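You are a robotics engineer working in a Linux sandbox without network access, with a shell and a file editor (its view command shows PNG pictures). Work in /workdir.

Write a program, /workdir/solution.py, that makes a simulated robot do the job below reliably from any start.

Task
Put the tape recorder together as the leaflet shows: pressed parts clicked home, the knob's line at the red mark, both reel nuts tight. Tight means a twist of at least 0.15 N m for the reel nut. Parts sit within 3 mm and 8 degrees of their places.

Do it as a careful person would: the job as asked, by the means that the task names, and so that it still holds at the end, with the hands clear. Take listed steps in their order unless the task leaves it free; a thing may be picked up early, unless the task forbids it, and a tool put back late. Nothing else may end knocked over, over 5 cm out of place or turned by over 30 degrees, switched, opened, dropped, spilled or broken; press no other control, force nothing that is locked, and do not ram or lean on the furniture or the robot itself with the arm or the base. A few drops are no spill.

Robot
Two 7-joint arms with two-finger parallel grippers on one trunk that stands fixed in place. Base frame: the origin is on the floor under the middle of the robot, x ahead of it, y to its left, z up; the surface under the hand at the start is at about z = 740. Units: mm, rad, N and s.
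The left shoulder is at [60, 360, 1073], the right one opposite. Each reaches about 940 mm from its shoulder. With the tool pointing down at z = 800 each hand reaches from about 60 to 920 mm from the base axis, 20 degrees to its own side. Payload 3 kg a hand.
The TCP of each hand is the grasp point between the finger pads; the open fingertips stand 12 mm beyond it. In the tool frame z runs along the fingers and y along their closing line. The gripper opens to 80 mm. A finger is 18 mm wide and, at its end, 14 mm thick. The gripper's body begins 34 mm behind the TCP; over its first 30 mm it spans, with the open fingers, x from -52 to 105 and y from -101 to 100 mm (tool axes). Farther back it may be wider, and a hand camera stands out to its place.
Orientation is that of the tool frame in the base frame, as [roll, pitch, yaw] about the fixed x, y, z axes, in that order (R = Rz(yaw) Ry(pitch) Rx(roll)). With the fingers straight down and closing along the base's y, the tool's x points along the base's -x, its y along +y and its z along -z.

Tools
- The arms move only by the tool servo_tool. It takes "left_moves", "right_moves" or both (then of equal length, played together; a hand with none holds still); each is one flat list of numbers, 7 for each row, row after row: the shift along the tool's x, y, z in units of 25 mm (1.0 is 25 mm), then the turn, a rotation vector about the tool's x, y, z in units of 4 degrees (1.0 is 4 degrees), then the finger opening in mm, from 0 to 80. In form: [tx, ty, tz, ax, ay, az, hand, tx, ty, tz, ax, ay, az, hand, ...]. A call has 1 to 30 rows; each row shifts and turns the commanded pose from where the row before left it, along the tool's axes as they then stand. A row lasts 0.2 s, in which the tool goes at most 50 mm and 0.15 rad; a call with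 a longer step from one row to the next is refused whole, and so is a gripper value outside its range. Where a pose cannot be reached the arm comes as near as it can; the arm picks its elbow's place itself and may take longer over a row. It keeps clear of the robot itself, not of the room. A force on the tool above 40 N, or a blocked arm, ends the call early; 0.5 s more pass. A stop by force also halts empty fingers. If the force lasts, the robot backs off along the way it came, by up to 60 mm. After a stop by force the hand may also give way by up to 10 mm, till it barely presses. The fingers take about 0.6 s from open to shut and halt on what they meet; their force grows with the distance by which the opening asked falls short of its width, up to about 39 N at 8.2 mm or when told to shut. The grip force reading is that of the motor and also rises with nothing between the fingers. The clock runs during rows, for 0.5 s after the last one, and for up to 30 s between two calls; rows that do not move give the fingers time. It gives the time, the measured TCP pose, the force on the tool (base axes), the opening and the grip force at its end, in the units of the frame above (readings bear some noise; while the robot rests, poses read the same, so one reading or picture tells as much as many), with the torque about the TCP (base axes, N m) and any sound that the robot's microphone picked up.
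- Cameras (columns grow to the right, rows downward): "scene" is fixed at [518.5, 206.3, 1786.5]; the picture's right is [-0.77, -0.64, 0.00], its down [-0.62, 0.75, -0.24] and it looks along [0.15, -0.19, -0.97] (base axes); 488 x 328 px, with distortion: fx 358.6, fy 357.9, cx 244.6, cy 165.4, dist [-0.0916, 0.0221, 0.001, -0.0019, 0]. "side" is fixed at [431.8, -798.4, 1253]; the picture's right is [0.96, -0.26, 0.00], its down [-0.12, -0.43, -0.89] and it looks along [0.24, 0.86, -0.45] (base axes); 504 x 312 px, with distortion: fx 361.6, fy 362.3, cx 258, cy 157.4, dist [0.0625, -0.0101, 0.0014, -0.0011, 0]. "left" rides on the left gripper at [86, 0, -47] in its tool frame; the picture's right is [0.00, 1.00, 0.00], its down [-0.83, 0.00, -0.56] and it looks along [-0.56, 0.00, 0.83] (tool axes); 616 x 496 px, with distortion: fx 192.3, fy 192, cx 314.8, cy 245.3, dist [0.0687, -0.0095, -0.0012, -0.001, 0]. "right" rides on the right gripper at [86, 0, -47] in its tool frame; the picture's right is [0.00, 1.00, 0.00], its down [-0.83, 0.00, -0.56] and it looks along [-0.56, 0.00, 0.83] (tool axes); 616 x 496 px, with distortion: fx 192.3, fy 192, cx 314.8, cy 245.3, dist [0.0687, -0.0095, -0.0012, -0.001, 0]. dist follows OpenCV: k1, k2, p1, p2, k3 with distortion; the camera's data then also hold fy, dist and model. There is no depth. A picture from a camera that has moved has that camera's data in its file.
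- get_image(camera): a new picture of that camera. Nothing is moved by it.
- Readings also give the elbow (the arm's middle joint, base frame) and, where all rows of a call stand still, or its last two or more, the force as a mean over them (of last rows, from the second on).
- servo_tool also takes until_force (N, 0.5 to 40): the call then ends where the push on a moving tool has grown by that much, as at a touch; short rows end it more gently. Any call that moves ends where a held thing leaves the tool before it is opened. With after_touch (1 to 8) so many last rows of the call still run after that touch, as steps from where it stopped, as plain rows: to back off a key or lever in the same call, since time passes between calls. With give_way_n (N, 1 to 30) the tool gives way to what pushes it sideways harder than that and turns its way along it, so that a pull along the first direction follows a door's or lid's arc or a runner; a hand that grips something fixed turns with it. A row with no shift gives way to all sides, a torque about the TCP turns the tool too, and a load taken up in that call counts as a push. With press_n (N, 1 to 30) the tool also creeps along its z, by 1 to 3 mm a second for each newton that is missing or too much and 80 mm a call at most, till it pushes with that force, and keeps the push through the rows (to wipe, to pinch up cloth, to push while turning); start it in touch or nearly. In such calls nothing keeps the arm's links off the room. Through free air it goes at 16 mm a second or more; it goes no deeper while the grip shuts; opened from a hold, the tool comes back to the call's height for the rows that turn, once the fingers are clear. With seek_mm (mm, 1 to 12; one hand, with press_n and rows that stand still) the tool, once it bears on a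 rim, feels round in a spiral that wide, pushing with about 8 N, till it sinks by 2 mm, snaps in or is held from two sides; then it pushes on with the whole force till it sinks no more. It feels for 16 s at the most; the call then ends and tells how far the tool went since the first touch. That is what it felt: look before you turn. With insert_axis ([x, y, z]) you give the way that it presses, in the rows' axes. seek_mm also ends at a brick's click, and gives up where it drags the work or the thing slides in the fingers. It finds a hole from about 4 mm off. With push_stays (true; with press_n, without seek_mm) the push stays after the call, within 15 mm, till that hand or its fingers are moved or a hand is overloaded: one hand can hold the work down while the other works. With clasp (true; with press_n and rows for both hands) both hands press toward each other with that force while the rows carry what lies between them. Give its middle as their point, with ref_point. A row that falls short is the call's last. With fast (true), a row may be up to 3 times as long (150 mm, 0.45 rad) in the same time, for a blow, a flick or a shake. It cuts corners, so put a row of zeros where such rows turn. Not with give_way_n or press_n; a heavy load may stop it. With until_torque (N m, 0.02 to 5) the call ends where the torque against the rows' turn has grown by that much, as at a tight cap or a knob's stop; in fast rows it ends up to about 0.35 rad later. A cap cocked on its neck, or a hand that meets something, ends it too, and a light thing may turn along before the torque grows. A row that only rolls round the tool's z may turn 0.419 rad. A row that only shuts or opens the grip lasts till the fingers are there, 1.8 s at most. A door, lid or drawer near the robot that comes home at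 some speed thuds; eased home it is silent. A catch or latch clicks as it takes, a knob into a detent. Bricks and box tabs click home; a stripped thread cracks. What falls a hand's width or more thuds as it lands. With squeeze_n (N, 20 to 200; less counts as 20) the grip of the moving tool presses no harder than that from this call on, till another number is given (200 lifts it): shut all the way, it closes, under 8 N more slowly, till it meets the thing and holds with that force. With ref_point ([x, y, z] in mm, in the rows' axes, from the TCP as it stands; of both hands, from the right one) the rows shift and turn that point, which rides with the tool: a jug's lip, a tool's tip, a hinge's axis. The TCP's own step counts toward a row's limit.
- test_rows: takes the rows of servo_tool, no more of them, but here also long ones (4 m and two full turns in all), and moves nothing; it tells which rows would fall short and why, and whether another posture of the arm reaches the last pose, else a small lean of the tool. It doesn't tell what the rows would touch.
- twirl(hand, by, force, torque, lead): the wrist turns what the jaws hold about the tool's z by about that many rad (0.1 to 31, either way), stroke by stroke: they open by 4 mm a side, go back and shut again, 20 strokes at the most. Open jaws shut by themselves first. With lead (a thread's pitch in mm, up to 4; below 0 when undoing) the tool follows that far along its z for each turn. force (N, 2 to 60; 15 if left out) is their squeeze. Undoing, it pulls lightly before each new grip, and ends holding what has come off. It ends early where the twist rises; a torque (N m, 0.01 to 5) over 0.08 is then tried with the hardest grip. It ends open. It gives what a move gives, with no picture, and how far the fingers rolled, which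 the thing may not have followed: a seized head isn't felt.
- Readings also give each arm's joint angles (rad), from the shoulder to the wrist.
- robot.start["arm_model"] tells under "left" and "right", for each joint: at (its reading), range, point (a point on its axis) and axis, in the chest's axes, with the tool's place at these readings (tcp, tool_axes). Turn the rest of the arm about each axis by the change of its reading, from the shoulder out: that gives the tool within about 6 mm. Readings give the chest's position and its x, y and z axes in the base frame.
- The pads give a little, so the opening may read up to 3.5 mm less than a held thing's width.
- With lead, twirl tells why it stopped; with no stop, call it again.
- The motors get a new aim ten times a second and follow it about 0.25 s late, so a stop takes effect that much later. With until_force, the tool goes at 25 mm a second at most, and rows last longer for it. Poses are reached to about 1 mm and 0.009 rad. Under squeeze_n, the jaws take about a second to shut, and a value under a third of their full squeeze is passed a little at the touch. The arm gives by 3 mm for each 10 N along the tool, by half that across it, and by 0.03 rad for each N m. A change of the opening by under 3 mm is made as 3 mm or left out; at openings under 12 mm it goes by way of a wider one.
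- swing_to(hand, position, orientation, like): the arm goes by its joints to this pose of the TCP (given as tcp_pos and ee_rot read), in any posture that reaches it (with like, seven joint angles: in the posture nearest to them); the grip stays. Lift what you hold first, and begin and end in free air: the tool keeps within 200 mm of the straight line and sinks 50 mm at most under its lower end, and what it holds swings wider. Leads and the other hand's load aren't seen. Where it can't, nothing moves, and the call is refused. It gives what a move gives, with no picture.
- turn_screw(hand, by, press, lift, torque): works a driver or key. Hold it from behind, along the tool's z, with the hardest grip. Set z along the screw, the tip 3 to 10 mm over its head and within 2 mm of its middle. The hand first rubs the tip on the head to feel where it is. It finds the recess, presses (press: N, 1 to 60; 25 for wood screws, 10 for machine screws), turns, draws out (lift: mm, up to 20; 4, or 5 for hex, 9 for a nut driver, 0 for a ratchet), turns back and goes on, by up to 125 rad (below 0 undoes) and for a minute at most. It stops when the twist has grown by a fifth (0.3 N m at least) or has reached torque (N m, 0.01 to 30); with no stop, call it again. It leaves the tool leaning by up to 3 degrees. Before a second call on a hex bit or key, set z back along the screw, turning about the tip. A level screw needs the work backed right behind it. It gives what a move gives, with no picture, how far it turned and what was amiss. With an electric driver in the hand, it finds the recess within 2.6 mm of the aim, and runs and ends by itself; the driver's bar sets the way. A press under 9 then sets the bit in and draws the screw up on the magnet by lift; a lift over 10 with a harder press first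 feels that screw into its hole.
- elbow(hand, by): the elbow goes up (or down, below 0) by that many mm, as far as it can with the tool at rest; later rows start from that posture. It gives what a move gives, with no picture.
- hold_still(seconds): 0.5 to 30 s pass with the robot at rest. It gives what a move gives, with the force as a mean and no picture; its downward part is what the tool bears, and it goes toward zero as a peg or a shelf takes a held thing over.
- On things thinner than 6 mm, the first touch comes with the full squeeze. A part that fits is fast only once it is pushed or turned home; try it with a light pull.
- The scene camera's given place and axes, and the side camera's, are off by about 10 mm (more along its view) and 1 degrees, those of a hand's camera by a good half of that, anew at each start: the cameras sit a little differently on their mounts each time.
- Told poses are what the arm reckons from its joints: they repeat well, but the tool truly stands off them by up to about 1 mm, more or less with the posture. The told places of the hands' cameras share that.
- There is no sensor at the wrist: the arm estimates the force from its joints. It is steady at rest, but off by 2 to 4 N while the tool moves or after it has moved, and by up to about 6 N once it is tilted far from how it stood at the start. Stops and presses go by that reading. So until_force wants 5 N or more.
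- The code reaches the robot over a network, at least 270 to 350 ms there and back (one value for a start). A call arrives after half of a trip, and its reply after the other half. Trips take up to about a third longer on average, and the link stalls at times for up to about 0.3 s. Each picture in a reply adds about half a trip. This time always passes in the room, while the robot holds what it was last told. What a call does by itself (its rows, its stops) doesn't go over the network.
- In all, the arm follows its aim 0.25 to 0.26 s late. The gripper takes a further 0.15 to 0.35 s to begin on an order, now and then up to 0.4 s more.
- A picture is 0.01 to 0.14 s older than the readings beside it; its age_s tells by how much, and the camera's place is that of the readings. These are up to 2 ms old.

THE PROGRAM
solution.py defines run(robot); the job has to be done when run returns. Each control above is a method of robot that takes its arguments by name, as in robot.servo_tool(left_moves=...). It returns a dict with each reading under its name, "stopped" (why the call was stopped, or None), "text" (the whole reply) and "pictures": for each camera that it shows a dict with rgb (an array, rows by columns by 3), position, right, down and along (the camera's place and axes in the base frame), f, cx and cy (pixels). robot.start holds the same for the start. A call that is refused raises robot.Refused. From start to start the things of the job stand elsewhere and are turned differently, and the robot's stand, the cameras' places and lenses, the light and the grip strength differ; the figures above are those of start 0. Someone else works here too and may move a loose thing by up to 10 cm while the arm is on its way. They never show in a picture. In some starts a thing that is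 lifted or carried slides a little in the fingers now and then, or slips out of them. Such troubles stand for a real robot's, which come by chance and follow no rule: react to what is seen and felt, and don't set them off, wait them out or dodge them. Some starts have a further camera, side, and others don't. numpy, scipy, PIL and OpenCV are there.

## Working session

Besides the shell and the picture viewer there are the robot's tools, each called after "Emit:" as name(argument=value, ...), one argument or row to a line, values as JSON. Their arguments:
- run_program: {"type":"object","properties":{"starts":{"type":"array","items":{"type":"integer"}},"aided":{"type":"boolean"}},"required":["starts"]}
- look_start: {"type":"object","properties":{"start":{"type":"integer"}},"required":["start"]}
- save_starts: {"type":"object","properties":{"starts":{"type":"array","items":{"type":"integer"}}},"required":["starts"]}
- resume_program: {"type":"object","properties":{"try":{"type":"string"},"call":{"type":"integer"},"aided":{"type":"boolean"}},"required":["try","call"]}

Start 0 reads:
time: 0.0
left_tcp_pos: [475.1, 224.0, 1031.3]
left_ee_rot: [-3.141, 0.0, 3.141]
left_force: [0.0, 0.0, 0.0]
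left_ft_torque: [0.0, 0.0, 0.0]
left_grip_width: 80.1
left_grip_force: 0.0
left_joint angles: [0.159, -0.288, 0.154, 2.489, 0.054, 0.937, 0.276]
left_elbow: [47.0, 349.1, 1399.1]
right_tcp_pos: [599.7, -173.4, 1059.9]
right_ee_rot: [3.142, 0.0, -3.142]
right_force: [0.0, 0.0, 0.0]
right_ft_torque: [0.0, 0.0, 0.0]
right_grip_width: 80.1
right_grip_force: 0.1
right_joint angles: [0.25, 0.08, 0.086, 1.998, -0.007, 1.063, 0.339]
right_elbow: [162.1, -327.1, 1380.9]
chest position: [0.1, -0.0, 1072.9]
chest axes: [[1.0, 0.0, 0.0], [0.0, 1.0, 0.0], [0.0, 0.0, 1.0]]
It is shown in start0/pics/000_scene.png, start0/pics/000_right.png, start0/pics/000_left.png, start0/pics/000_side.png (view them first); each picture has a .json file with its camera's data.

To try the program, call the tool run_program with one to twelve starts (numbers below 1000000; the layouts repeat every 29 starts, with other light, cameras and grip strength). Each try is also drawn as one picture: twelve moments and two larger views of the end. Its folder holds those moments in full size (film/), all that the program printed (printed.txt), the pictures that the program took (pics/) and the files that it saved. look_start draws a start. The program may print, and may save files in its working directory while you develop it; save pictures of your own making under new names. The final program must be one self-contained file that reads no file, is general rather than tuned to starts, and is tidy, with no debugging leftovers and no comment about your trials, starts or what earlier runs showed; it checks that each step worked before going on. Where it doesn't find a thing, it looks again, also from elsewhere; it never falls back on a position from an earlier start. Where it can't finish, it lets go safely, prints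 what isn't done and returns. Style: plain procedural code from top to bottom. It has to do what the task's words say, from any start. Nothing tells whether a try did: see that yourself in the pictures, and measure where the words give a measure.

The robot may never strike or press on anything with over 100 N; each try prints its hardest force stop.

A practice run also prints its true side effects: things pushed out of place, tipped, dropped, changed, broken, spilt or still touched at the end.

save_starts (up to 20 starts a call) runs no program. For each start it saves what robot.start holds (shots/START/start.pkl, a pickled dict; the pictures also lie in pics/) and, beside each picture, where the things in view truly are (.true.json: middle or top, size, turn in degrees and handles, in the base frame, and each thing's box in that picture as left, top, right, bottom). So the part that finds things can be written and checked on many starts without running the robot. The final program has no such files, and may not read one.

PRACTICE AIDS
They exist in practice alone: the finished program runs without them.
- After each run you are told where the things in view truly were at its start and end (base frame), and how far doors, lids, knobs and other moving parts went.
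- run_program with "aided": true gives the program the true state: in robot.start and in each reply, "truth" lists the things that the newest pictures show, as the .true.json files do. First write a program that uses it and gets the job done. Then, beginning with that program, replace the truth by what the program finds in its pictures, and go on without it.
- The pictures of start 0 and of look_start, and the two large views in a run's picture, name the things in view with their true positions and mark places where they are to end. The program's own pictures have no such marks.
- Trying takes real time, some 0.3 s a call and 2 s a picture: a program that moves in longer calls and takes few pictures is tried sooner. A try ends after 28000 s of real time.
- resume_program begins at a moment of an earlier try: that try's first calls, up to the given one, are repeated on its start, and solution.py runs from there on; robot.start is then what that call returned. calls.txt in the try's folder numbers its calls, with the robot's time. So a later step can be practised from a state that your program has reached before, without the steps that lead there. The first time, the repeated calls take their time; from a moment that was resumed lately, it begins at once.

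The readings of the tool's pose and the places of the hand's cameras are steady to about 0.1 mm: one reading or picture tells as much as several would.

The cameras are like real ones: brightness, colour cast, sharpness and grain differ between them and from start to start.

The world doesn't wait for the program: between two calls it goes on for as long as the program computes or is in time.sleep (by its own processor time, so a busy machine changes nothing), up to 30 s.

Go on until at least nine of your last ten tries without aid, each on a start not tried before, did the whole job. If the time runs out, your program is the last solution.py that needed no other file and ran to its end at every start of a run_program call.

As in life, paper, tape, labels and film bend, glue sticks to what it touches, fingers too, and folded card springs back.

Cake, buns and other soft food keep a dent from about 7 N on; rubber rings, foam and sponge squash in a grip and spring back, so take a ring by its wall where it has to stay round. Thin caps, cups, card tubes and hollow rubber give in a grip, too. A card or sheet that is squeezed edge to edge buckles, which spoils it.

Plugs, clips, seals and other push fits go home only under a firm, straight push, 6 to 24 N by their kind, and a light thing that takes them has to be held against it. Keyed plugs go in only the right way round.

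```bash
cd /workdir; ls -laR . | head -60; cat start0/pics/*.json; nproc; free -g
```

```text
.:
total 16
drwxr-xr-x  4 agent agent 4096 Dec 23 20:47 .
drwxr-xr-x 22 root  root  4096 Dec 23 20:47 ..
drwxr-xr-x  2 agent agent 4096 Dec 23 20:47 pics
drwxr-xr-x  3 agent agent 4096 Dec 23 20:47 start0

./pics:
total 8
drwxr-xr-x 2 agent agent 4096 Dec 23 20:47 .
drwxr-xr-x 4 agent agent 4096 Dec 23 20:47 ..

./start0:
total 12
drwxr-xr-x 3 agent agent 4096 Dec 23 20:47 .
drwxr-xr-x 4 agent agent 4096 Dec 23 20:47 ..
drwxr-xr-x 2 agent agent 4096 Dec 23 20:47 pics

./start0/pics:
total 1292
drwxr-xr-x 2 agent agent   4096 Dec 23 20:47 .
drwxr-xr-x 3 agent agent   4096 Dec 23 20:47 ..
-rw-r--r-- 1 agent agent    274 Jan  1  1970 000_left.json
-rw-r--r-- 1 agent agent 399663 Jan  1  1970 000_left.png
-rw-r--r-- 1 agent agent    274 Jan  1  1970 000_right.json
-rw-r--r-- 1 agent agent 385660 Jan  1  1970 000_right.png
-rw-r--r-- 1 agent agent    270 Jan  1  1970 000_scene.json
-rw-r--r-- 1 agent agent 244257 Jan  1  1970 000_scene.png
-rw-r--r-- 1 agent agent    276 Jan  1  1970 000_side.json
-rw-r--r-- 1 agent agent 258971 Jan  1  1970 000_side.png
{"position": [389.1, 224.2, 1078.8], "right": [-0.0001, 1.0, -0.0003], "down": [0.8269, 0.0002, 0.5623], "along": [0.5623, -0.0002, -0.8269], "f": 192.3, "cx": 314.8, "cy": 245.3, "fy": 192.0, "dist": [0.0687, -0.0095, -0.0012, -0.001, 0], "model": "radial", "age_s": 0.018}{"position": [515.1, -174.4, 1107.1], "right": [0.0001, 1.0, -0.0003], "down": [0.8267, 0.0001, 0.5626], "along": [0.5626, -0.0003, -0.8267], "f": 192.3, "cx": 314.8, "cy": 245.3, "fy": 192.0, "dist": [0.0687, -0.0095, -0.0012, -0.001, 0], "model": "radial", "age_s": 0.047}{"position": [518.5, 206.3, 1786.5], "right": [-0.7725, -0.635, 0.0], "down": [-0.616, 0.7493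, -0.243], "along": [0.1543, -0.1877, -0.97], "f": 358.6, "cx": 244.6, "cy": 165.4, "fy": 357.9, "dist": [-0.0916, 0.0221, 0.001, -0.0019, 0], "model": "radial", "age_s": 0.071}{"position": [431.8, -798.4, 1253.0], "right": [0.9644, -0.2644, 0.0], "down": [-0.1183, -0.4315, -0.8943], "along": [0.2364, 0.8625, -0.4475], "f": 361.6, "cx": 258.0, "cy": 157.4, "fy": 362.3, "dist": [0.0625, -0.0101, 0.0014, -0.0011, 0], "model": "radial", "age_s": 0.048}2
               total        used        free      shared  buff/cache   available
Mem:               3           0           3           0           0           3
Swap:              0           0           0
```

View /workdir/start0/pics/000_scene.png

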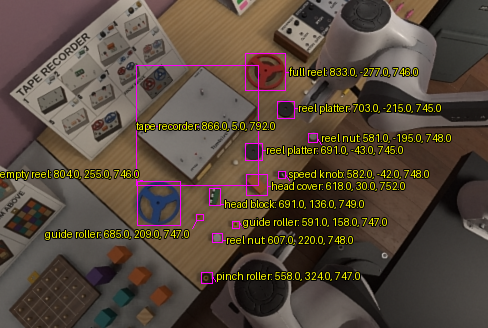

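View /workdir/start0/pics/000_right.png

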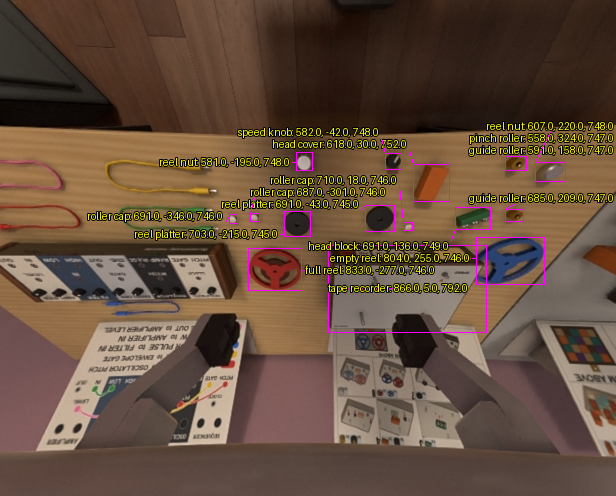

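View /workdir/start0/pics/000_left.png

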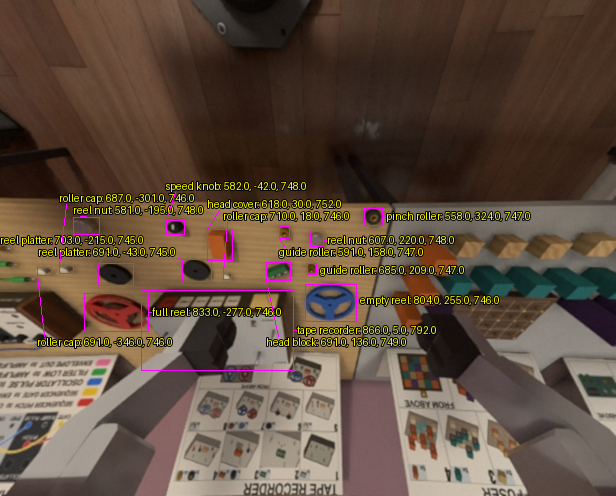

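View /workdir/start0/pics/000_side.png

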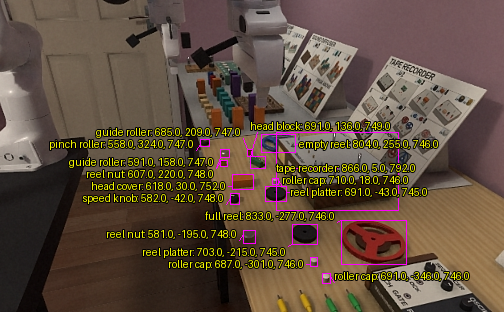

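Emit:
save_starts(
  starts=[0,1,2,3,4,5,6,7,8,9,10,11,12,13,14,15,16,17,18,19],
)

```text
shots/0: start.pkl, pics/000_scene.true.json, pics/000_right.true.json, pics/000_left.true.json, pics/000_side.true.json
shots/1: start.pkl, pics/000_scene.true.json, pics/000_right.true.json, pics/000_left.true.json, pics/000_side.true.json
shots/2: start.pkl, pics/000_scene.true.json, pics/000_right.true.json, pics/000_left.true.json, pics/000_side.true.json
shots/3: start.pkl, pics/000_scene.true.json, pics/000_right.true.json, pics/000_left.true.json, pics/000_side.true.json
shots/4: start.pkl, pics/000_scene.true.json, pics/000_right.true.json, pics/000_left.true.json, pics/000_side.true.json
shots/5: start.pkl, pics/000_scene.true.json, pics/000_right.true.json, pics/000_left.true.json, pics/000_side.true.json
shots/6: start.pkl, pics/000_scene.true.json, pics/000_right.true.json, pics/000_left.true.json, pics/000_side.true.json
shots/7: start.pkl, pics/000_scene.true.json, pics/000_right.true.json, pics/000_left.true.json, pics/000_side.true.json
shots/8: start.pkl, pics/000_scene.true.json, pics/000_right.true.json, pics/000_left.true.json, pics/000_side.true.json
shots/9: start.pkl, pics/000_scene.true.json, pics/000_right.true.json, pics/000_left.true.json, pics/000_side.true.json
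shots/10: start.pkl, pics/000_scene.true.json, pics/000_right.true.json, pics/000_left.true.json, pics/000_side.true.json
shots/11: start.pkl, pics/000_scene.true.json, pics/000_right.true.json, pics/000_left.true.json, pics/000_side.true.json
shots/12: start.pkl, pics/000_scene.true.json, pics/000_right.true.json, pics/000_left.true.json, pics/000_side.true.json
shots/13: start.pkl, pics/000_scene.true.json, pics/000_right.true.json, pics/000_left.true.json, pics/000_side.true.json
shots/14: start.pkl, pics/000_scene.true.json, pics/000_right.true.json, pics/000_left.true.json, pics/000_side.true.json
shots/15: start.pkl, pics/000_scene.true.json, pics/000_right.true.json, pics/000_left.true.json, pics/000_side.true.json
shots/16: start.pkl, pics/000_scene.true.json, pics/000_right.true.json, pics/000_left.true.json, pics/000_side.true.json
shots/17: start.pkl, pics/000_scene.true.json, pics/000_right.true.json, pics/000_left.true.json, pics/000_side.true.json
shots/18: start.pkl, pics/000_scene.true.json, pics/000_right.true.json, pics/000_left.true.json, pics/000_side.true.json
shots/19: start.pkl, pics/000_scene.true.json, pics/000_right.true.json, pics/000_left.true.json, pics/000_side.true.json
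```

```bash
cd /workdir; ls shots/0 shots/0/pics; cat shots/0/pics/000_right.true.json; echo; python3 -c "
import pickle
d=pickle.load(open('shots/0/start.pkl','rb'))
for k,v in d.items():
    if k=='pictures':
        for c,p in v.items(): print(c,{a:(b if a!='rgb' else b.shape) for a,b in p.items()})
    else: print(k, ':', v)
"; python3 -c "import cv2,scipy,numpy,sys; print(cv2.__version__, scipy.__version__, numpy.__version__, sys.version)"; pip list 2>/dev/null
```

```text
shots/0:
pics
start.pkl

shots/0/pics:
000_left.json
000_left.png
000_left.true.json
000_right.json
000_right.png
000_right.true.json
000_scene.json
000_scene.png
000_scene.true.json
000_side.json
000_side.png
000_side.true.json
{"time_s": 0.0, "things": [{"name": "tape recorder", "centre": [866.0, 5.0, 792.0], "size": [290.0, 220.0, 104.0], "yaw": -90.0, "tilt": 0, "foot_top_z": [740.0, 844.0], "box": [328, 245, 486, 332]}, {"name": "reel platter", "centre": [691.0, -43.0, 745.0], "size": [54.0, 54.0, 10.0], "yaw": -36.0, "tilt": 0, "foot_top_z": [740.0, 750.0], "box": [365, 205, 394, 231]}, {"name": "full reel", "centre": [833.0, -277.0, 746.0], "size": [126.0, 126.0, 12.0], "yaw": -97.0, "tilt": 0, "foot_top_z": [740.0, 751.0], "box": [248, 248, 301, 290]}, {"name": "guide roller", "centre": [685.0, 209.0, 747.0], "size": [18.0, 17.0, 14.0], "yaw": 65.0, "tilt": 0, "foot_top_z": [740.0, 754.0], "box": [505, 209, 523, 221]}, {"name": "reel platter", "centre": [703.0, -215.0, 745.0], "size": [54.0, 54.0, 10.0], "yaw": -100.0, "tilt": 0, "foot_top_z": [740.0, 750.0], "box": [284, 211, 310, 236]}, {"name": "empty reel", "centre": [804.0, 255.0, 746.0], "size": [126.0, 126.0, 12.0], "yaw": -88.0, "tilt": 0, "foot_top_z": [740.0, 751.0], "box": [476, 237, 544, 284]}, {"name": "guide roller", "centre":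 [591.0, 158.0, 747.0], "size": [18.0, 17.0, 14.0], "yaw": -150.0, "tilt": 0, "foot_top_z": [740.0, 754.0], "box": [505, 156, 526, 170]}, {"name": "pinch roller", "centre": [558.0, 324.0, 747.0], "size": [28.0, 28.0, 14.0], "yaw": -41.0, "tilt": 0, "foot_top_z": [740.0, 754.0], "box": [629, 133, 634, 145]}, {"name": "reel nut", "centre": [607.0, 220.0, 748.0], "size": [26.0, 26.0, 16.0], "yaw": 66.0, "tilt": 0, "foot_top_z": [740.0, 756.0], "box": [535, 162, 565, 181]}, {"name": "reel nut", "centre": [581.0, -195.0, 748.0], "size": [26.0, 26.0, 16.0], "yaw": 108.0, "tilt": 0, "foot_top_z": [740.0, 756.0], "box": [296, 152, 312, 170]}, {"name": "roller cap", "centre": [687.0, -301.0, 746.0], "size": [14.0, 14.0, 12.0], "yaw": -9.0, "tilt": 0, "foot_top_z": [740.0, 751.0], "box": [250, 213, 259, 221]}, {"name": "roller cap", "centre": [691.0, -346.0, 746.0], "size": [14.0, 14.0, 12.0], "yaw": 77.0, "tilt": 0, "foot_top_z": [740.0, 751.0], "box": [229, 214, 237, 223]}, {"name": "roller cap", "centre": [710.0, 18.0, 746.0], "size": [14.0, 14.0, 12.0], "yaw": 180.0, "tilt": 0, "foot_top_z": [740.0, 751.0], "box": [403, 222, 412, 230]}, {"name": "head block", "centre": [691.0, 136.0, 749.0], "size": [48.0, 22.0, 19.0], "yaw": 115.0, "tilt": 0, "foot_top_z": [740.0, 759.0], "box": [455, 207, 490, 229]}, {"name": "head cover", "centre": [618.0, 30.0, 752.0], "size": [55.0, 29.0, 24.0], "yaw": -6.0, "tilt": 0, "foot_top_z": [740.0, 764.0], "box": [413, 164, 449, 201]}, {"name": "speed knob", "centre": [582.0, -42.0, 748.0], "size": [22.0, 22.0, 16.0], "yaw": 68.0, "tilt": 0, "foot_top_z": [740.0, 756.0], "box": [385, 153, 401, 169]}]}
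stopped : None
text : time: 0.0
left_tcp_pos: [475.1, 224.0, 1031.3]
left_ee_rot: [-3.141, 0.0, 3.141]
left_force: [0.0, 0.0, 0.0]
left_ft_torque: [0.0, 0.0, 0.0]
left_grip_width: 80.1
left_grip_force: 0.0
left_joint angles: [0.159, -0.288, 0.154, 2.489, 0.054, 0.937, 0.276]
left_elbow: [47.0, 349.1, 1399.1]
right_tcp_pos: [599.7, -173.4, 1059.9]
right_ee_rot: [3.142, 0.0, -3.142]
right_force: [0.0, 0.0, 0.0]
right_ft_torque: [0.0, 0.0, 0.0]
right_grip_width: 80.1
right_grip_force: 0.1
right_joint angles: [0.25, 0.08, 0.086, 1.998, -0.007, 1.063, 0.339]
right_elbow: [162.1, -327.1, 1380.9]
chest position: [0.1, -0.0, 1072.9]
chest axes: [[1.0, 0.0, 0.0], [0.0, 1.0, 0.0], [0.0, 0.0, 1.0]]
time : 0.0
left_tcp_pos : [475.1, 224.0, 1031.3]
left_ee_rot : [-3.141, 0.0, 3.141]
left_force : [0.0, 0.0, 0.0]
left_ft_torque : [0.0, 0.0, 0.0]
left_grip_width : 80.1
left_grip_force : 0.0
left_joint angles : [0.159, -0.288, 0.154, 2.489, 0.054, 0.937, 0.276]
left_elbow : [47.0, 349.1, 1399.1]
right_tcp_pos : [599.7, -173.4, 1059.9]
right_ee_rot : [3.142, 0.0, -3.142]
right_force : [0.0, 0.0, 0.0]
right_ft_torque : [0.0, 0.0, 0.0]
right_grip_width : 80.1
right_grip_force : 0.1
right_joint angles : [0.25, 0.08, 0.086, 1.998, -0.007, 1.063, 0.339]
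right_elbow : [162.1, -327.1, 1380.9]
chest position : [0.1, -0.0, 1072.9]
chest axes : [[1.0, 0.0, 0.0], [0.0, 1.0, 0.0], [0.0, 0.0, 1.0]]
scene {'position': array([ 518.5,  206.3, 1786.5]), 'right': array([-0.7725, -0.635 ,  0.    ]), 'down': array([-0.616 ,  0.7493, -0.243 ]), 'along': array([ 0.1543, -0.1877, -0.97  ]), 'f': 358.6, 'cx': 244.6, 'cy': 165.4, 'fy': 357.9, 'dist': array([-0.0916,  0.0221,  0.001 , -0.0019,  0.    ]), 'model': 'radial', 'age_s': 0.071, 'rgb': (328, 488, 3)}
right {'position': array([ 515.1, -174.4, 1107.1]), 'right': array([ 1.e-04,  1.e+00, -3.e-04]), 'down': array([8.267e-01, 1.000e-04, 5.626e-01]), 'along': array([ 5.626e-01, -3.000e-04, -8.267e-01]), 'f': 192.3, 'cx': 314.8, 'cy': 245.3, 'fy': 192.0, 'dist': array([ 0.0687, -0.0095, -0.0012, -0.001 ,  0.    ]), 'model': 'radial', 'age_s': 0.047, 'rgb': (496, 616, 3)}
left {'position': array([ 389.1,  224.2, 1078.8]), 'right': array([-1.e-04,  1.e+00, -3.e-04]), 'down': array([8.269e-01, 2.000e-04, 5.623e-01]), 'along': array([ 5.623e-01, -2.000e-04, -8.269e-01]), 'f': 192.3, 'cx': 314.8, 'cy': 245.3, 'fy': 192.0, 'dist': array([ 0.0687, -0.0095, -0.0012, -0.001 ,  0.    ]), 'model': 'radial', 'age_s': 0.018, 'rgb': (496, 616, 3)}
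side {'position': array([ 431.8, -798.4, 1253. ]), 'right': array([ 0.9644, -0.2644,  0.    ]), 'down': array([-0.1183, -0.4315, -0.8943]), 'along': array([ 0.2364,  0.8625, -0.4475]), 'f': 361.6, 'cx': 258.0, 'cy': 157.4, 'fy': 362.3, 'dist': array([ 0.0625, -0.0101,  0.0014, -0.0011,  0.    ]), 'model': 'radial', 'age_s': 0.048, 'rgb': (312, 504, 3)}
arm_model : {'left': {'at': [0.1597, -0.28728, 0.15307, 2.48884, 0.05341, 0.93759, 0.27489], 'range': [[-2.86234, 2.86234], [-1.72788, 1.72788], [-2.86234, 2.86234], [0.10472, 3.03687], [-2.86234, 2.86234], [-0.57596, 3.12414], [-3.64774, 2.07694]], 'point': [[60.0, 360.0, 0.0], [60.0, 360.0, 0.0], [-28.4, 374.2, 303.0], [46.8, 349.4, 326.2], [390.5, 247.9, 165.3], [390.5, 247.9, 165.3], [475.1, 224.0, 58.3]], 'axis': [[0.0, 0.0, -1.0], [0.159, 0.9873, 0.0], [0.2798, -0.0451, -0.959], [0.3015, 0.9525, 0.0432], [-0.7759, 0.2187, 0.5917], [0.2714, 0.9625, 0.0001], [0.0, -0.0001, 1.0]], 'slides': [False, False, False, False, False, False, False], 'tcp': [475.1, 224.0, -41.7], 'tool_axes': [[-1.0, -0.0001, 0.0], [-0.0001, 1.0, 0.0001], [0.0, 0.0001, -1.0]]}, 'right': {'at': [0.25011, 0.07959, 0.085, 1.9991, -0.00768, 1.06273, 0.33842], 'range': [[-2.86234, 2.86234], [-1.72788, 1.72788], [-2.86234, 2.86234], [0.10472, 3.03687], [-2.86234, 2.86234], [-0.57596, 3.12414], [-3.64774, 2.07694]], 'point': [[60.0, -360.0, 0.0], [60.0, -360.0, 0.0], [84.4, -353.8, 315.0], [162.0, -326.7, 308.5], [516.6, -202.5, 193.9], [516.6, -202.5, 193.9], [599.6, -173.3, 86.9]], 'axis': [[0.0, 0.0, 1.0], [-0.2475, 0.9689, 0.0], [0.0771, 0.0197, 0.9968], [-0.3286, 0.9445, 0.0068], [0.8243, 0.2902, -0.4861], [-0.332, 0.9433, 0.0001], [0.0003, 0.0002, -1.0]], 'slides': [False, False, False, False, False, False, False], 'tcp': [599.7, -173.3, -13.1], 'tool_axes':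 [[-1.0, 0.0, -0.0003], [0.0, 1.0, 0.0002], [0.0003, 0.0002, -1.0]]}}
4.12.0 1.16.1 2.3.5 3.13.15 (main, Aug  5 2026, 12:25:43) [GCC 15.3.0]
```

Emit:
save_starts(
  starts=[20,21,22,23,24,25,26,27,28],
)

```text
shots/20: start.pkl, pics/000_scene.true.json, pics/000_right.true.json, pics/000_left.true.json, pics/000_side.true.json
shots/21: start.pkl, pics/000_scene.true.json, pics/000_right.true.json, pics/000_left.true.json, pics/000_side.true.json
shots/22: start.pkl, pics/000_scene.true.json, pics/000_right.true.json, pics/000_left.true.json, pics/000_side.true.json
shots/23: start.pkl, pics/000_scene.true.json, pics/000_right.true.json, pics/000_left.true.json, pics/000_side.true.json
shots/24: start.pkl, pics/000_scene.true.json, pics/000_right.true.json, pics/000_left.true.json, pics/000_side.true.json
shots/25: start.pkl, pics/000_scene.true.json, pics/000_right.true.json, pics/000_left.true.json, pics/000_side.true.json
shots/26: start.pkl, pics/000_scene.true.json, pics/000_right.true.json, pics/000_left.true.json, pics/000_side.true.json
shots/27: start.pkl, pics/000_scene.true.json, pics/000_right.true.json, pics/000_left.true.json, pics/000_side.true.json
shots/28: start.pkl, pics/000_scene.true.json, pics/000_right.true.json, pics/000_left.true.json, pics/000_side.true.json
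```

```bash
cd /workdir; mkdir -p dev; cat > dev/truthtab.py <<'E'
import json,glob,pickle
for s in range(29):
    th={}
    for f in glob.glob(f'shots/{s}/pics/*.true.json'):
        for t in json.load(open(f))['things']:
            th[(t['name'],tuple(t['centre']))]=t
    d=pickle.load(open(f'shots/{s}/start.pkl','rb'))
    print('START',s,list(d['pictures']),len(th),d['left_tcp_pos'],d['right_tcp_pos'],d['chest position'])
    print('   ','; '.join(f"{k[0]} {k[1][0]:.0f},{k[1][1]:.0f},{k[1][2]:.0f} y{t['yaw']:.0f}"+(f" t{t['tilt']}" if t['tilt'] else '')+(f" {t['size']}" if s<0 else '') for k,t in sorted(th.items())))
E
python3 dev/truthtab.py
```

```text
START 0 ['scene', 'right', 'left', 'side'] 16 [475.1, 224.0, 1031.3] [599.7, -173.4, 1059.9] [0.1, -0.0, 1072.9]
    empty reel 804,255,746 y-88; full reel 833,-277,746 y-97; guide roller 591,158,747 y-150; guide roller 685,209,747 y65; head block 691,136,749 y115; head cover 618,30,752 y-6; pinch roller 558,324,747 y-41; reel nut 581,-195,748 y108; reel nut 607,220,748 y66; reel platter 691,-43,745 y-36; reel platter 703,-215,745 y-100; roller cap 687,-301,746 y-9; roller cap 691,-346,746 y77; roller cap 710,18,746 y180; speed knob 582,-42,748 y68; tape recorder 866,5,792 y-90
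START 1 ['scene', 'right', 'left', 'side'] 16 [585.1, 225.9, 1083.1] [585.3, -237.0, 1012.2] [0.0, 0.1, 1073.0]
    empty reel 799,283,746 y-74; full reel 838,-261,746 y-91; guide roller 564,141,747 y-174; guide roller 626,254,747 y-25; head block 616,112,749 y-74; head cover 726,-293,752 y-157; pinch roller 600,316,747 y28; reel nut 590,-270,748 y162; reel nut 674,248,748 y142; reel platter 620,-167,745 y149; reel platter 687,-28,745 y81; roller cap 692,-224,746 y145; roller cap 697,49,746 y-88; roller cap 764,-174,746 y-102; speed knob 698,-167,748 y93; tape recorder 883,26,792 y-97
START 2 ['scene', 'right', 'left', 'side'] 16 [607.9, 178.2, 1011.4] [602.0, -296.8, 1109.2] [0.0, 0.0, 1073.0]
    empty reel 854,265,746 y-92; full reel 902,-296,746 y3; guide roller 582,185,747 y104; guide roller 602,263,747 y146; head block 704,55,749 y64; head cover 648,206,752 y-5; pinch roller 742,214,747 y46; reel nut 621,-242,748 y68; reel nut 664,293,748 y-22; reel platter 612,95,745 y50; reel platter 631,5,745 y-62; roller cap 711,-68,746 y-124; roller cap 733,-262,746 y81; roller cap 805,-262,746 y101; speed knob 676,-127,748 y55; tape recorder 858,-31,792 y-94
START 3 ['scene', 'right', 'left', 'side'] 16 [502.6, 196.8, 1096.2] [482.3, -230.1, 1076.4] [-0.1, 0.0, 1072.9]
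    empty reel 780,247,746 y-85; full reel 854,-268,746 y-25; guide roller 661,162,747 y30; guide roller 724,142,747 y-75; head block 618,297,749 y146; head cover 645,13,752 y167; pinch roller 601,170,747 y-22; reel nut 675,303,748 y-83; reel nut 709,-279,748 y128; reel platter 710,-109,745 y-80; reel platter 931,247,745 y119; roller cap 659,-51,746 y59; roller cap 727,26,746 y-19; roller cap 730,-226,746 y-169; speed knob 718,-29,748 y-111; tape recorder 871,13,792 y-90
START 4 ['scene', 'right', 'left', 'side'] 16 [607.0, 265.1, 1022.9] [453.9, -267.1, 1108.4] [-0.1, -0.2, 1073.0]
    empty reel 808,298,746 y-29; full reel 883,-265,746 y-85; guide roller 589,306,747 y175; guide roller 703,-54,747 y2; head block 671,10,749 y-93; head cover 576,35,752 y-92; pinch roller 582,165,747 y158; reel nut 606,231,748 y136; reel nut 745,-285,748 y58; reel platter 650,-113,745 y74; reel platter 671,151,745 y-100; roller cap 617,-321,746 y-40; roller cap 643,-253,746 y91; roller cap 693,72,746 y-78; speed knob 626,2,748 y-42; tape recorder 876,8,792 y-98
START 5 ['scene', 'right', 'left', 'side'] 16 [560.6, 342.0, 1017.2] [554.5, -241.6, 1023.8] [-0.0, 0.1, 1073.0]
    empty reel 749,368,746 y177; full reel 830,-227,746 y-122; guide roller 646,380,747 y155; guide roller 755,248,747 y-53; head block 633,157,749 y81; head cover 702,154,752 y-130; pinch roller 605,-110,747 y83; reel nut 602,-185,748 y-71; reel nut 640,319,748 y113; reel platter 601,49,745 y105; reel platter 899,307,745 y148; roller cap 651,-168,746 y-136; roller cap 684,5,746 y-18; roller cap 696,-266,746 y-168; speed knob 712,-136,748 y31; tape recorder 864,65,792 y-89
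START 6 ['scene', 'right', 'left', 'side'] 16 [589.6, 271.5, 1059.0] [514.8, -211.1, 1029.2] [0.0, 0.0, 1072.9]
    empty reel 825,217,746 y66; full reel 827,-303,746 y-65; guide roller 715,229,747 y44; guide roller 729,90,747 y-157; head block 689,-148,749 y-84; head cover 610,-251,752 y-132; pinch roller 653,274,747 y149; reel nut 661,215,748 y-55; reel nut 664,-363,748 y-17; reel platter 623,-94,745 y34; reel platter 642,123,745 y124; roller cap 685,-65,746 y17; roller cap 690,-28,746 y-42; roller cap 696,-264,746 y-87; speed knob 594,-161,748 y110; tape recorder 882,-29,792 y-91
START 7 ['scene', 'right', 'left', 'side'] 16 [494.3, 191.3, 1052.2] [498.5, -279.0, 1021.3] [0.0, 0.0, 1073.2]
    empty reel 885,208,746 y-86; full reel 738,-322,746 y-176; guide roller 596,141,747 y164; guide roller 658,-126,747 y10; head block 625,279,749 y-34; head cover 584,-145,752 y130; pinch roller 700,-39,747 y-39; reel nut 623,-276,748 y115; reel nut 732,272,748 y132; reel platter 675,201,745 y-115; reel platter 676,70,745 y-140; roller cap 687,-171,746 y157; roller cap 712,-112,746 y-105; roller cap 733,-154,746 y-109; speed knob 600,-40,748 y-177; tape recorder 879,-55,792 y92
START 8 ['scene', 'right', 'left', 'side'] 16 [569.6, 282.7, 1100.7] [548.5, -214.9, 1044.3] [-0.1, 0.0, 1073.0]
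    empty reel 808,358,746 y-90; full reel 870,-140,746 y-155; guide roller 676,86,747 y-10; guide roller 723,152,747 y-104; head block 640,226,749 y-80; head cover 742,-206,752 y-57; pinch roller 617,398,747 y99; reel nut 692,338,748 y-132; reel nut 714,-100,748 y76; reel platter 610,322,745 y-110; reel platter 649,-83,745 y-74; roller cap 597,132,746 y-75; roller cap 651,-206,746 y22; roller cap 713,247,746 y-58; speed knob 635,96,748 y-106; tape recorder 894,115,792 y-88
START 9 ['scene', 'right', 'left', 'side'] 16 [523.0, 176.7, 1079.8] [493.1, -345.7, 1039.3] [0.1, -0.0, 1072.8]
    empty reel 787,201,746 y-152; full reel 832,-313,746 y-137; guide roller 656,-55,747 y-81; guide roller 699,-37,747 y-149; head block 602,-1,749 y87; head cover 625,-303,752 y155; pinch roller 628,243,747 y-141; reel nut 664,175,748 y141; reel nut 703,-108,748 y160; reel platter 614,-204,745 y86; reel platter 688,47,745 y22; roller cap 615,-94,746 y-163; roller cap 659,-123,746 y-110; roller cap 703,-359,746 y-105; speed knob 706,-207,748 y135; tape recorder 858,-48,792 y-91
START 10 ['scene', 'right', 'left', 'side'] 16 [636.5, 279.6, 1034.5] [642.4, -259.6, 1092.0] [-0.0, 0.1, 1073.0]
    empty reel 821,314,746 y-94; full reel 785,-180,746 y-102; guide roller 614,261,747 y176; guide roller 633,366,747 y51; head block 567,350,749 y-68; head cover 631,28,752 y-115; pinch roller 659,93,747 y178; reel nut 631,-259,748 y-19; reel nut 652,292,748 y-179; reel platter 628,-82,745 y74; reel platter 666,186,745 y14; roller cap 579,-142,746 y121; roller cap 703,37,746 y-93; roller cap 886,-136,746 y84; speed knob 554,-46,748 y88; tape recorder 851,79,792 y-93
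START 11 ['scene', 'right', 'left', 'side'] 16 [634.4, 293.7, 1110.0] [550.6, -204.8, 1015.5] [-0.1, -0.1, 1073.0]
    empty reel 825,353,746 y161; full reel 854,-146,746 y151; guide roller 589,374,747 y19; guide roller 682,-39,747 y24; head block 698,152,749 y125; head cover 674,328,752 y-24; pinch roller 585,256,747 y2; reel nut 635,413,748 y155; reel nut 666,-93,748 y177; reel platter 665,26,745 y-84; reel platter 665,226,745 y104; roller cap 612,126,746 y145; roller cap 640,-201,746 y-32; roller cap 718,-118,746 y-16; speed knob 575,53,748 y-90; tape recorder 886,106,792 y-88
START 12 ['scene', 'right', 'left', 'side'] 16 [642.3, 198.8, 1090.4] [491.3, -252.8, 1023.8] [-0.1, 0.1, 1073.0]
    empty reel 861,277,746 y-82; full reel 797,-211,746 y-83; guide roller 591,281,747 y-14; guide roller 662,126,747 y128; head block 602,-51,749 y-156; head cover 592,88,752 y163; pinch roller 675,5,747 y-37; reel nut 618,-190,748 y-37; reel nut 746,324,748 y169; reel platter 661,199,745 y172; reel platter 722,-93,745 y-90; roller cap 600,-239,746 y-13; roller cap 678,-195,746 y-151; roller cap 706,82,746 y123; speed knob 585,-127,748 y-159; tape recorder 876,19,792 y-90
START 13 ['scene', 'right', 'left', 'side'] 16 [539.9, 228.3, 1047.8] [582.2, -213.9, 1045.8] [0.0, 0.1, 1073.0]
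    empty reel 705,282,746 y-9; full reel 788,-243,746 y64; guide roller 568,209,747 y10; guide roller 597,321,747 y-45; head block 660,28,749 y169; head cover 593,58,752 y-62; pinch roller 568,168,747 y-60; reel nut 595,255,748 y-70; reel nut 614,-258,748 y-76; reel platter 612,-50,745 y-171; reel platter 642,152,745 y35; roller cap 617,-320,746 y-57; roller cap 668,74,746 y160; roller cap 694,-62,746 y61; speed knob 669,-169,748 y58; tape recorder 843,7,792 y-87
START 14 ['scene', 'right', 'left', 'side'] 16 [630.7, 267.0, 1091.2] [562.3, -263.2, 1056.4] [0.1, -0.1, 1073.0]
    empty reel 789,301,746 y25; full reel 853,-217,746 y-85; guide roller 645,185,747 y119; guide roller 712,99,747 y-97; head block 614,-178,749 y75; head cover 691,-27,752 y-85; pinch roller 736,-166,747 y125; reel nut 670,-224,748 y70; reel nut 672,326,748 y-116; reel platter 593,-262,745 y-85; reel platter 626,97,745 y124; roller cap 616,-39,746 y-69; roller cap 690,-288,746 y17; roller cap 718,62,746 y-140; speed knob 713,-109,748 y-111; tape recorder 872,49,792 y-94
START 15 ['scene', 'right', 'left', 'side'] 16 [605.7, 304.6, 1021.1] [605.4, -273.5, 1012.3] [-0.0, 0.0, 1072.9]
    empty reel 884,258,746 y177; full reel 808,-279,746 y-118; guide roller 753,233,747 y-54; guide roller 780,293,747 y54; head block 592,3,749 y24; head cover 672,-31,752 y83; pinch roller 628,217,747 y175; reel nut 632,-286,748 y-93; reel nut 642,308,748 y-46; reel platter 678,82,745 y27; reel platter 691,-150,745 y-92; roller cap 625,-175,746 y-54; roller cap 683,-230,746 y-153; roller cap 700,243,746 y157; speed knob 586,-53,748 y-48; tape recorder 862,1,792 y-94
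START 16 ['scene', 'right', 'left', 'side'] 16 [574.9, 231.5, 1050.0] [472.6, -202.3, 1037.3] [-0.0, 0.1, 1072.9]
    empty reel 826,271,746 y137; full reel 857,-264,746 y-130; guide roller 690,171,747 y157; guide roller 718,12,747 y36; head block 672,-55,749 y14; head cover 594,-125,752 y1; pinch roller 636,181,747 y26; reel nut 610,260,748 y16; reel nut 698,-205,748 y-39; reel platter 621,-305,745 y92; reel platter 685,88,745 y118; roller cap 579,37,746 y-29; roller cap 606,-175,746 y2; roller cap 665,-3,746 y166; speed knob 613,-54,748 y-99; tape recorder 855,10,792 y-90
START 17 ['scene', 'right', 'left', 'side'] 16 [496.3, 217.1, 1092.6] [555.9, -174.5, 1037.9] [0.0, 0.0, 1073.0]
    empty reel 874,251,746 y-99; full reel 844,-281,746 y-101; guide roller 615,286,747 y1; guide roller 690,256,747 y-101; head block 682,80,749 y8; head cover 600,105,752 y-72; pinch roller 566,356,747 y164; reel nut 728,-248,748 y-100; reel nut 747,258,748 y-14; reel platter 640,-47,745 y-102; reel platter 691,157,745 y-43; roller cap 593,-276,746 y161; roller cap 603,-139,746 y167; roller cap 666,-266,746 y-141; speed knob 632,20,748 y-65; tape recorder 868,9,792 y-87
START 18 ['scene', 'right', 'left', 'side'] 16 [651.9, 248.2, 1029.6] [525.7, -258.9, 1111.2] [-0.1, -0.0, 1072.9]
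    empty reel 793,206,746 y-91; full reel 815,-267,746 y-88; guide roller 675,239,747 y123; guide roller 676,68,747 y-113; head block 684,15,749 y-163; head cover 609,-349,752 y-13; pinch roller 678,143,747 y-88; reel nut 618,220,748 y-30; reel nut 803,-376,748 y76; reel platter 602,-5,745 y23; reel platter 657,-247,745 y-126; roller cap 652,-156,746 y-125; roller cap 683,-63,746 y21; roller cap 695,-185,746 y163; speed knob 708,-104,748 y-74; tape recorder 873,-31,792 y-89
START 19 ['scene', 'right', 'left', 'side'] 16 [483.7, 193.3, 1080.7] [605.0, -296.2, 1013.2] [-0.0, -0.1, 1073.0]
    empty reel 842,249,746 y-1; full reel 879,-252,746 y7; guide roller 687,32,747 y33; guide roller 702,210,747 y-31; head block 713,-70,749 y7; head cover 657,-82,752 y-88; pinch roller 705,332,747 y6; reel nut 588,-300,748 y31; reel nut 702,256,748 y46; reel platter 631,157,745 y-124; reel platter 710,-174,745 y-94; roller cap 671,-22,746 y148; roller cap 697,-259,746 y144; roller cap 760,-319,746 y49; speed knob 634,44,748 y113; tape recorder 899,19,792 y-90
START 20 ['scene', 'right', 'left', 'side'] 16 [604.9, 205.4, 1075.3] [535.6, -243.4, 1044.4] [-0.1, -0.1, 1073.0]
    empty reel 803,319,746 y85; full reel 869,-187,746 y-118; guide roller 660,-155,747 y-162; guide roller 676,297,747 y-51; head block 605,238,749 y173; head cover 718,47,752 y72; pinch roller 590,85,747 y-156; reel nut 699,235,748 y-158; reel nut 710,-90,748 y-60; reel platter 632,-10,745 y119; reel platter 674,389,745 y-115; roller cap 588,-70,746 y-106; roller cap 642,167,746 y-70; roller cap 722,164,746 y-31; speed knob 684,-212,748 y139; tape recorder 899,78,792 y-84
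START 21 ['scene', 'right', 'left', 'side'] 16 [579.9, 268.7, 1119.1] [598.0, -262.3, 1091.0] [-0.0, -0.1, 1073.0]
    empty reel 934,233,746 y77; full reel 774,-274,746 y-11; guide roller 600,34,747 y169; guide roller 655,73,747 y-139; head block 704,265,749 y6; head cover 696,-15,752 y-139; pinch roller 585,-12,747 y75; reel nut 628,-147,748 y-147; reel nut 816,230,748 y10; reel platter 576,211,745 y-88; reel platter 643,-312,745 y-89; roller cap 596,-78,746 y-135; roller cap 656,215,746 y-74; roller cap 669,-244,746 y120; speed knob 695,-84,748 y143; tape recorder 877,-24,792 y-83
START 22 ['scene', 'right', 'left', 'side'] 16 [562.2, 193.6, 1069.5] [552.2, -282.4, 1084.1] [0.1, 0.0, 1073.0]
    empty reel 785,326,746 y-91; full reel 776,-223,746 y71; guide roller 624,-43,747 y-44; guide roller 636,355,747 y-129; head block 581,404,749 y164; head cover 683,-12,752 y-31; pinch roller 683,358,747 y156; reel nut 592,-247,748 y-101; reel nut 645,298,748 y-121; reel platter 644,194,745 y92; reel platter 650,116,745 y13; roller cap 606,24,746 y171; roller cap 632,-189,746 y-128; roller cap 809,-114,746 y97; speed knob 574,-63,748 y-40; tape recorder 867,68,792 y-93
START 23 ['scene', 'right', 'left', 'side'] 16 [491.9, 239.6, 1092.7] [624.9, -173.8, 1071.8] [0.1, -0.0, 1073.0]
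    empty reel 835,352,746 y-151; full reel 864,-182,746 y-165; guide roller 594,319,747 y33; guide roller 713,126,747 y0; head block 662,100,749 y98; head cover 612,117,752 y87; pinch roller 734,176,747 y172; reel nut 707,375,748 y-134; reel nut 732,-157,748 y6; reel platter 700,250,745 y-163; reel platter 705,-70,745 y-177; roller cap 582,192,746 y123; roller cap 641,-210,746 y79; roller cap 665,-165,746 y12; speed knob 595,30,748 y125; tape recorder 901,95,792 y-87
START 24 ['scene', 'right', 'left', 'side'] 16 [547.7, 182.2, 1053.7] [567.6, -223.6, 1083.1] [-0.0, 0.0, 1072.8]
    empty reel 845,273,746 y25; full reel 857,-268,746 y-22; guide roller 633,84,747 y-1; guide roller 696,278,747 y-156; head block 660,28,749 y-7; head cover 688,-134,752 y-113; pinch roller 624,193,747 y129; reel nut 626,-201,748 y93; reel nut 643,261,748 y-94; reel platter 615,351,745 y-74; reel platter 675,-288,745 y96; roller cap 561,-26,746 y66; roller cap 586,-91,746 y114; roller cap 627,-89,746 y133; speed knob 646,-46,748 y-66; tape recorder 852,7,792 y-91
START 25 ['scene', 'right', 'left', 'side'] 16 [592.0, 336.6, 1075.0] [601.1, -154.0, 1058.5] [0.1, 0.1, 1072.8]
    empty reel 775,300,746 y-88; full reel 861,-204,746 y-43; guide roller 722,117,747 y-1; guide roller 827,405,747 y-141; head block 653,-34,749 y-143; head cover 687,-144,752 y15; pinch roller 568,135,747 y-135; reel nut 676,306,748 y178; reel nut 693,-240,748 y-16; reel platter 608,56,745 y7; reel platter 674,178,745 y75; roller cap 573,-53,746 y-117; roller cap 689,119,746 y-103; roller cap 733,77,746 y-55; speed knob 602,-173,748 y-88; tape recorder 880,72,792 y-92
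START 26 ['scene', 'right', 'left', 'side'] 16 [481.4, 55.6, 1041.7] [448.0, -370.3, 1016.0] [-0.0, 0.2, 1073.0]
    empty reel 803,178,746 y-88; full reel 795,-375,746 y-105; guide roller 564,133,747 y-35; guide roller 658,-15,747 y-147; head block 714,-51,749 y-78; head cover 642,-283,752 y159; pinch roller 669,75,747 y-33; reel nut 636,137,748 y-106; reel nut 667,-418,748 y148; reel platter 589,-13,745 y-32; reel platter 692,-188,745 y-107; roller cap 608,-435,746 y-120; roller cap 617,-379,746 y45; roller cap 629,-230,746 y-122; speed knob 575,-165,748 y-107; tape recorder 872,-93,792 y-95
START 27 ['scene', 'right', 'left', 'side'] 16 [526.5, 165.9, 1065.8] [522.2, -266.6, 1034.9] [0.1, 0.3, 1073.0]
    empty reel 832,220,746 y-179; full reel 936,-319,746 y-154; guide roller 659,231,747 y-13; guide roller 694,188,747 y164; head block 707,105,749 y95; head cover 658,-199,752 y140; pinch roller 608,211,747 y50; reel nut 721,245,748 y-60; reel nut 759,-262,748 y-180; reel platter 579,-4,745 y-83; reel platter 603,-314,745 y-169; roller cap 583,71,746 y147; roller cap 723,-386,746 y-59; roller cap 799,-351,746 y-86; speed knob 654,11,748 y-92; tape recorder 873,-44,792 y-89
START 28 ['scene', 'right', 'left', 'side'] 16 [526.1, 355.4, 1050.0] [523.9, -121.1, 1081.9] [0.1, -0.1, 1073.0]
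    empty reel 831,320,746 y-16; full reel 838,-226,746 y-4; guide roller 601,197,747 y-98; guide roller 628,307,747 y31; head block 695,225,749 y-26; head cover 635,-199,752 y-93; pinch roller 695,-34,747 y-5; reel nut 637,-129,748 y-173; reel nut 706,311,748 y9; reel platter 696,389,745 y-5; reel platter 698,129,745 y114; roller cap 595,-205,746 y77; roller cap 634,24,746 y-46; roller cap 725,7,746 y-21; speed knob 611,-27,748 y-72; tape recorder 883,67,792 y-93
```

```bash
cd /workdir; python3 -c "
import cv2,numpy as np
ims=[cv2.imread(f'shots/{s}/pics/000_scene.png') for s in range(12)]
ims=[cv2.resize(i,(488,328)) for i in ims]
cv2.imwrite('dev/m.png',np.vstack([np.hstack(ims[i*3:i*3+3]) for i in range(4)]))
i=cv2.imread('shots/0/pics/000_scene.png')
cv2.imwrite('dev/m2.png',cv2.resize(i[0:260,0:340],None,fx=4,fy=4,interpolation=cv2.INTER_CUBIC))
"
```

```text
(no output)
```

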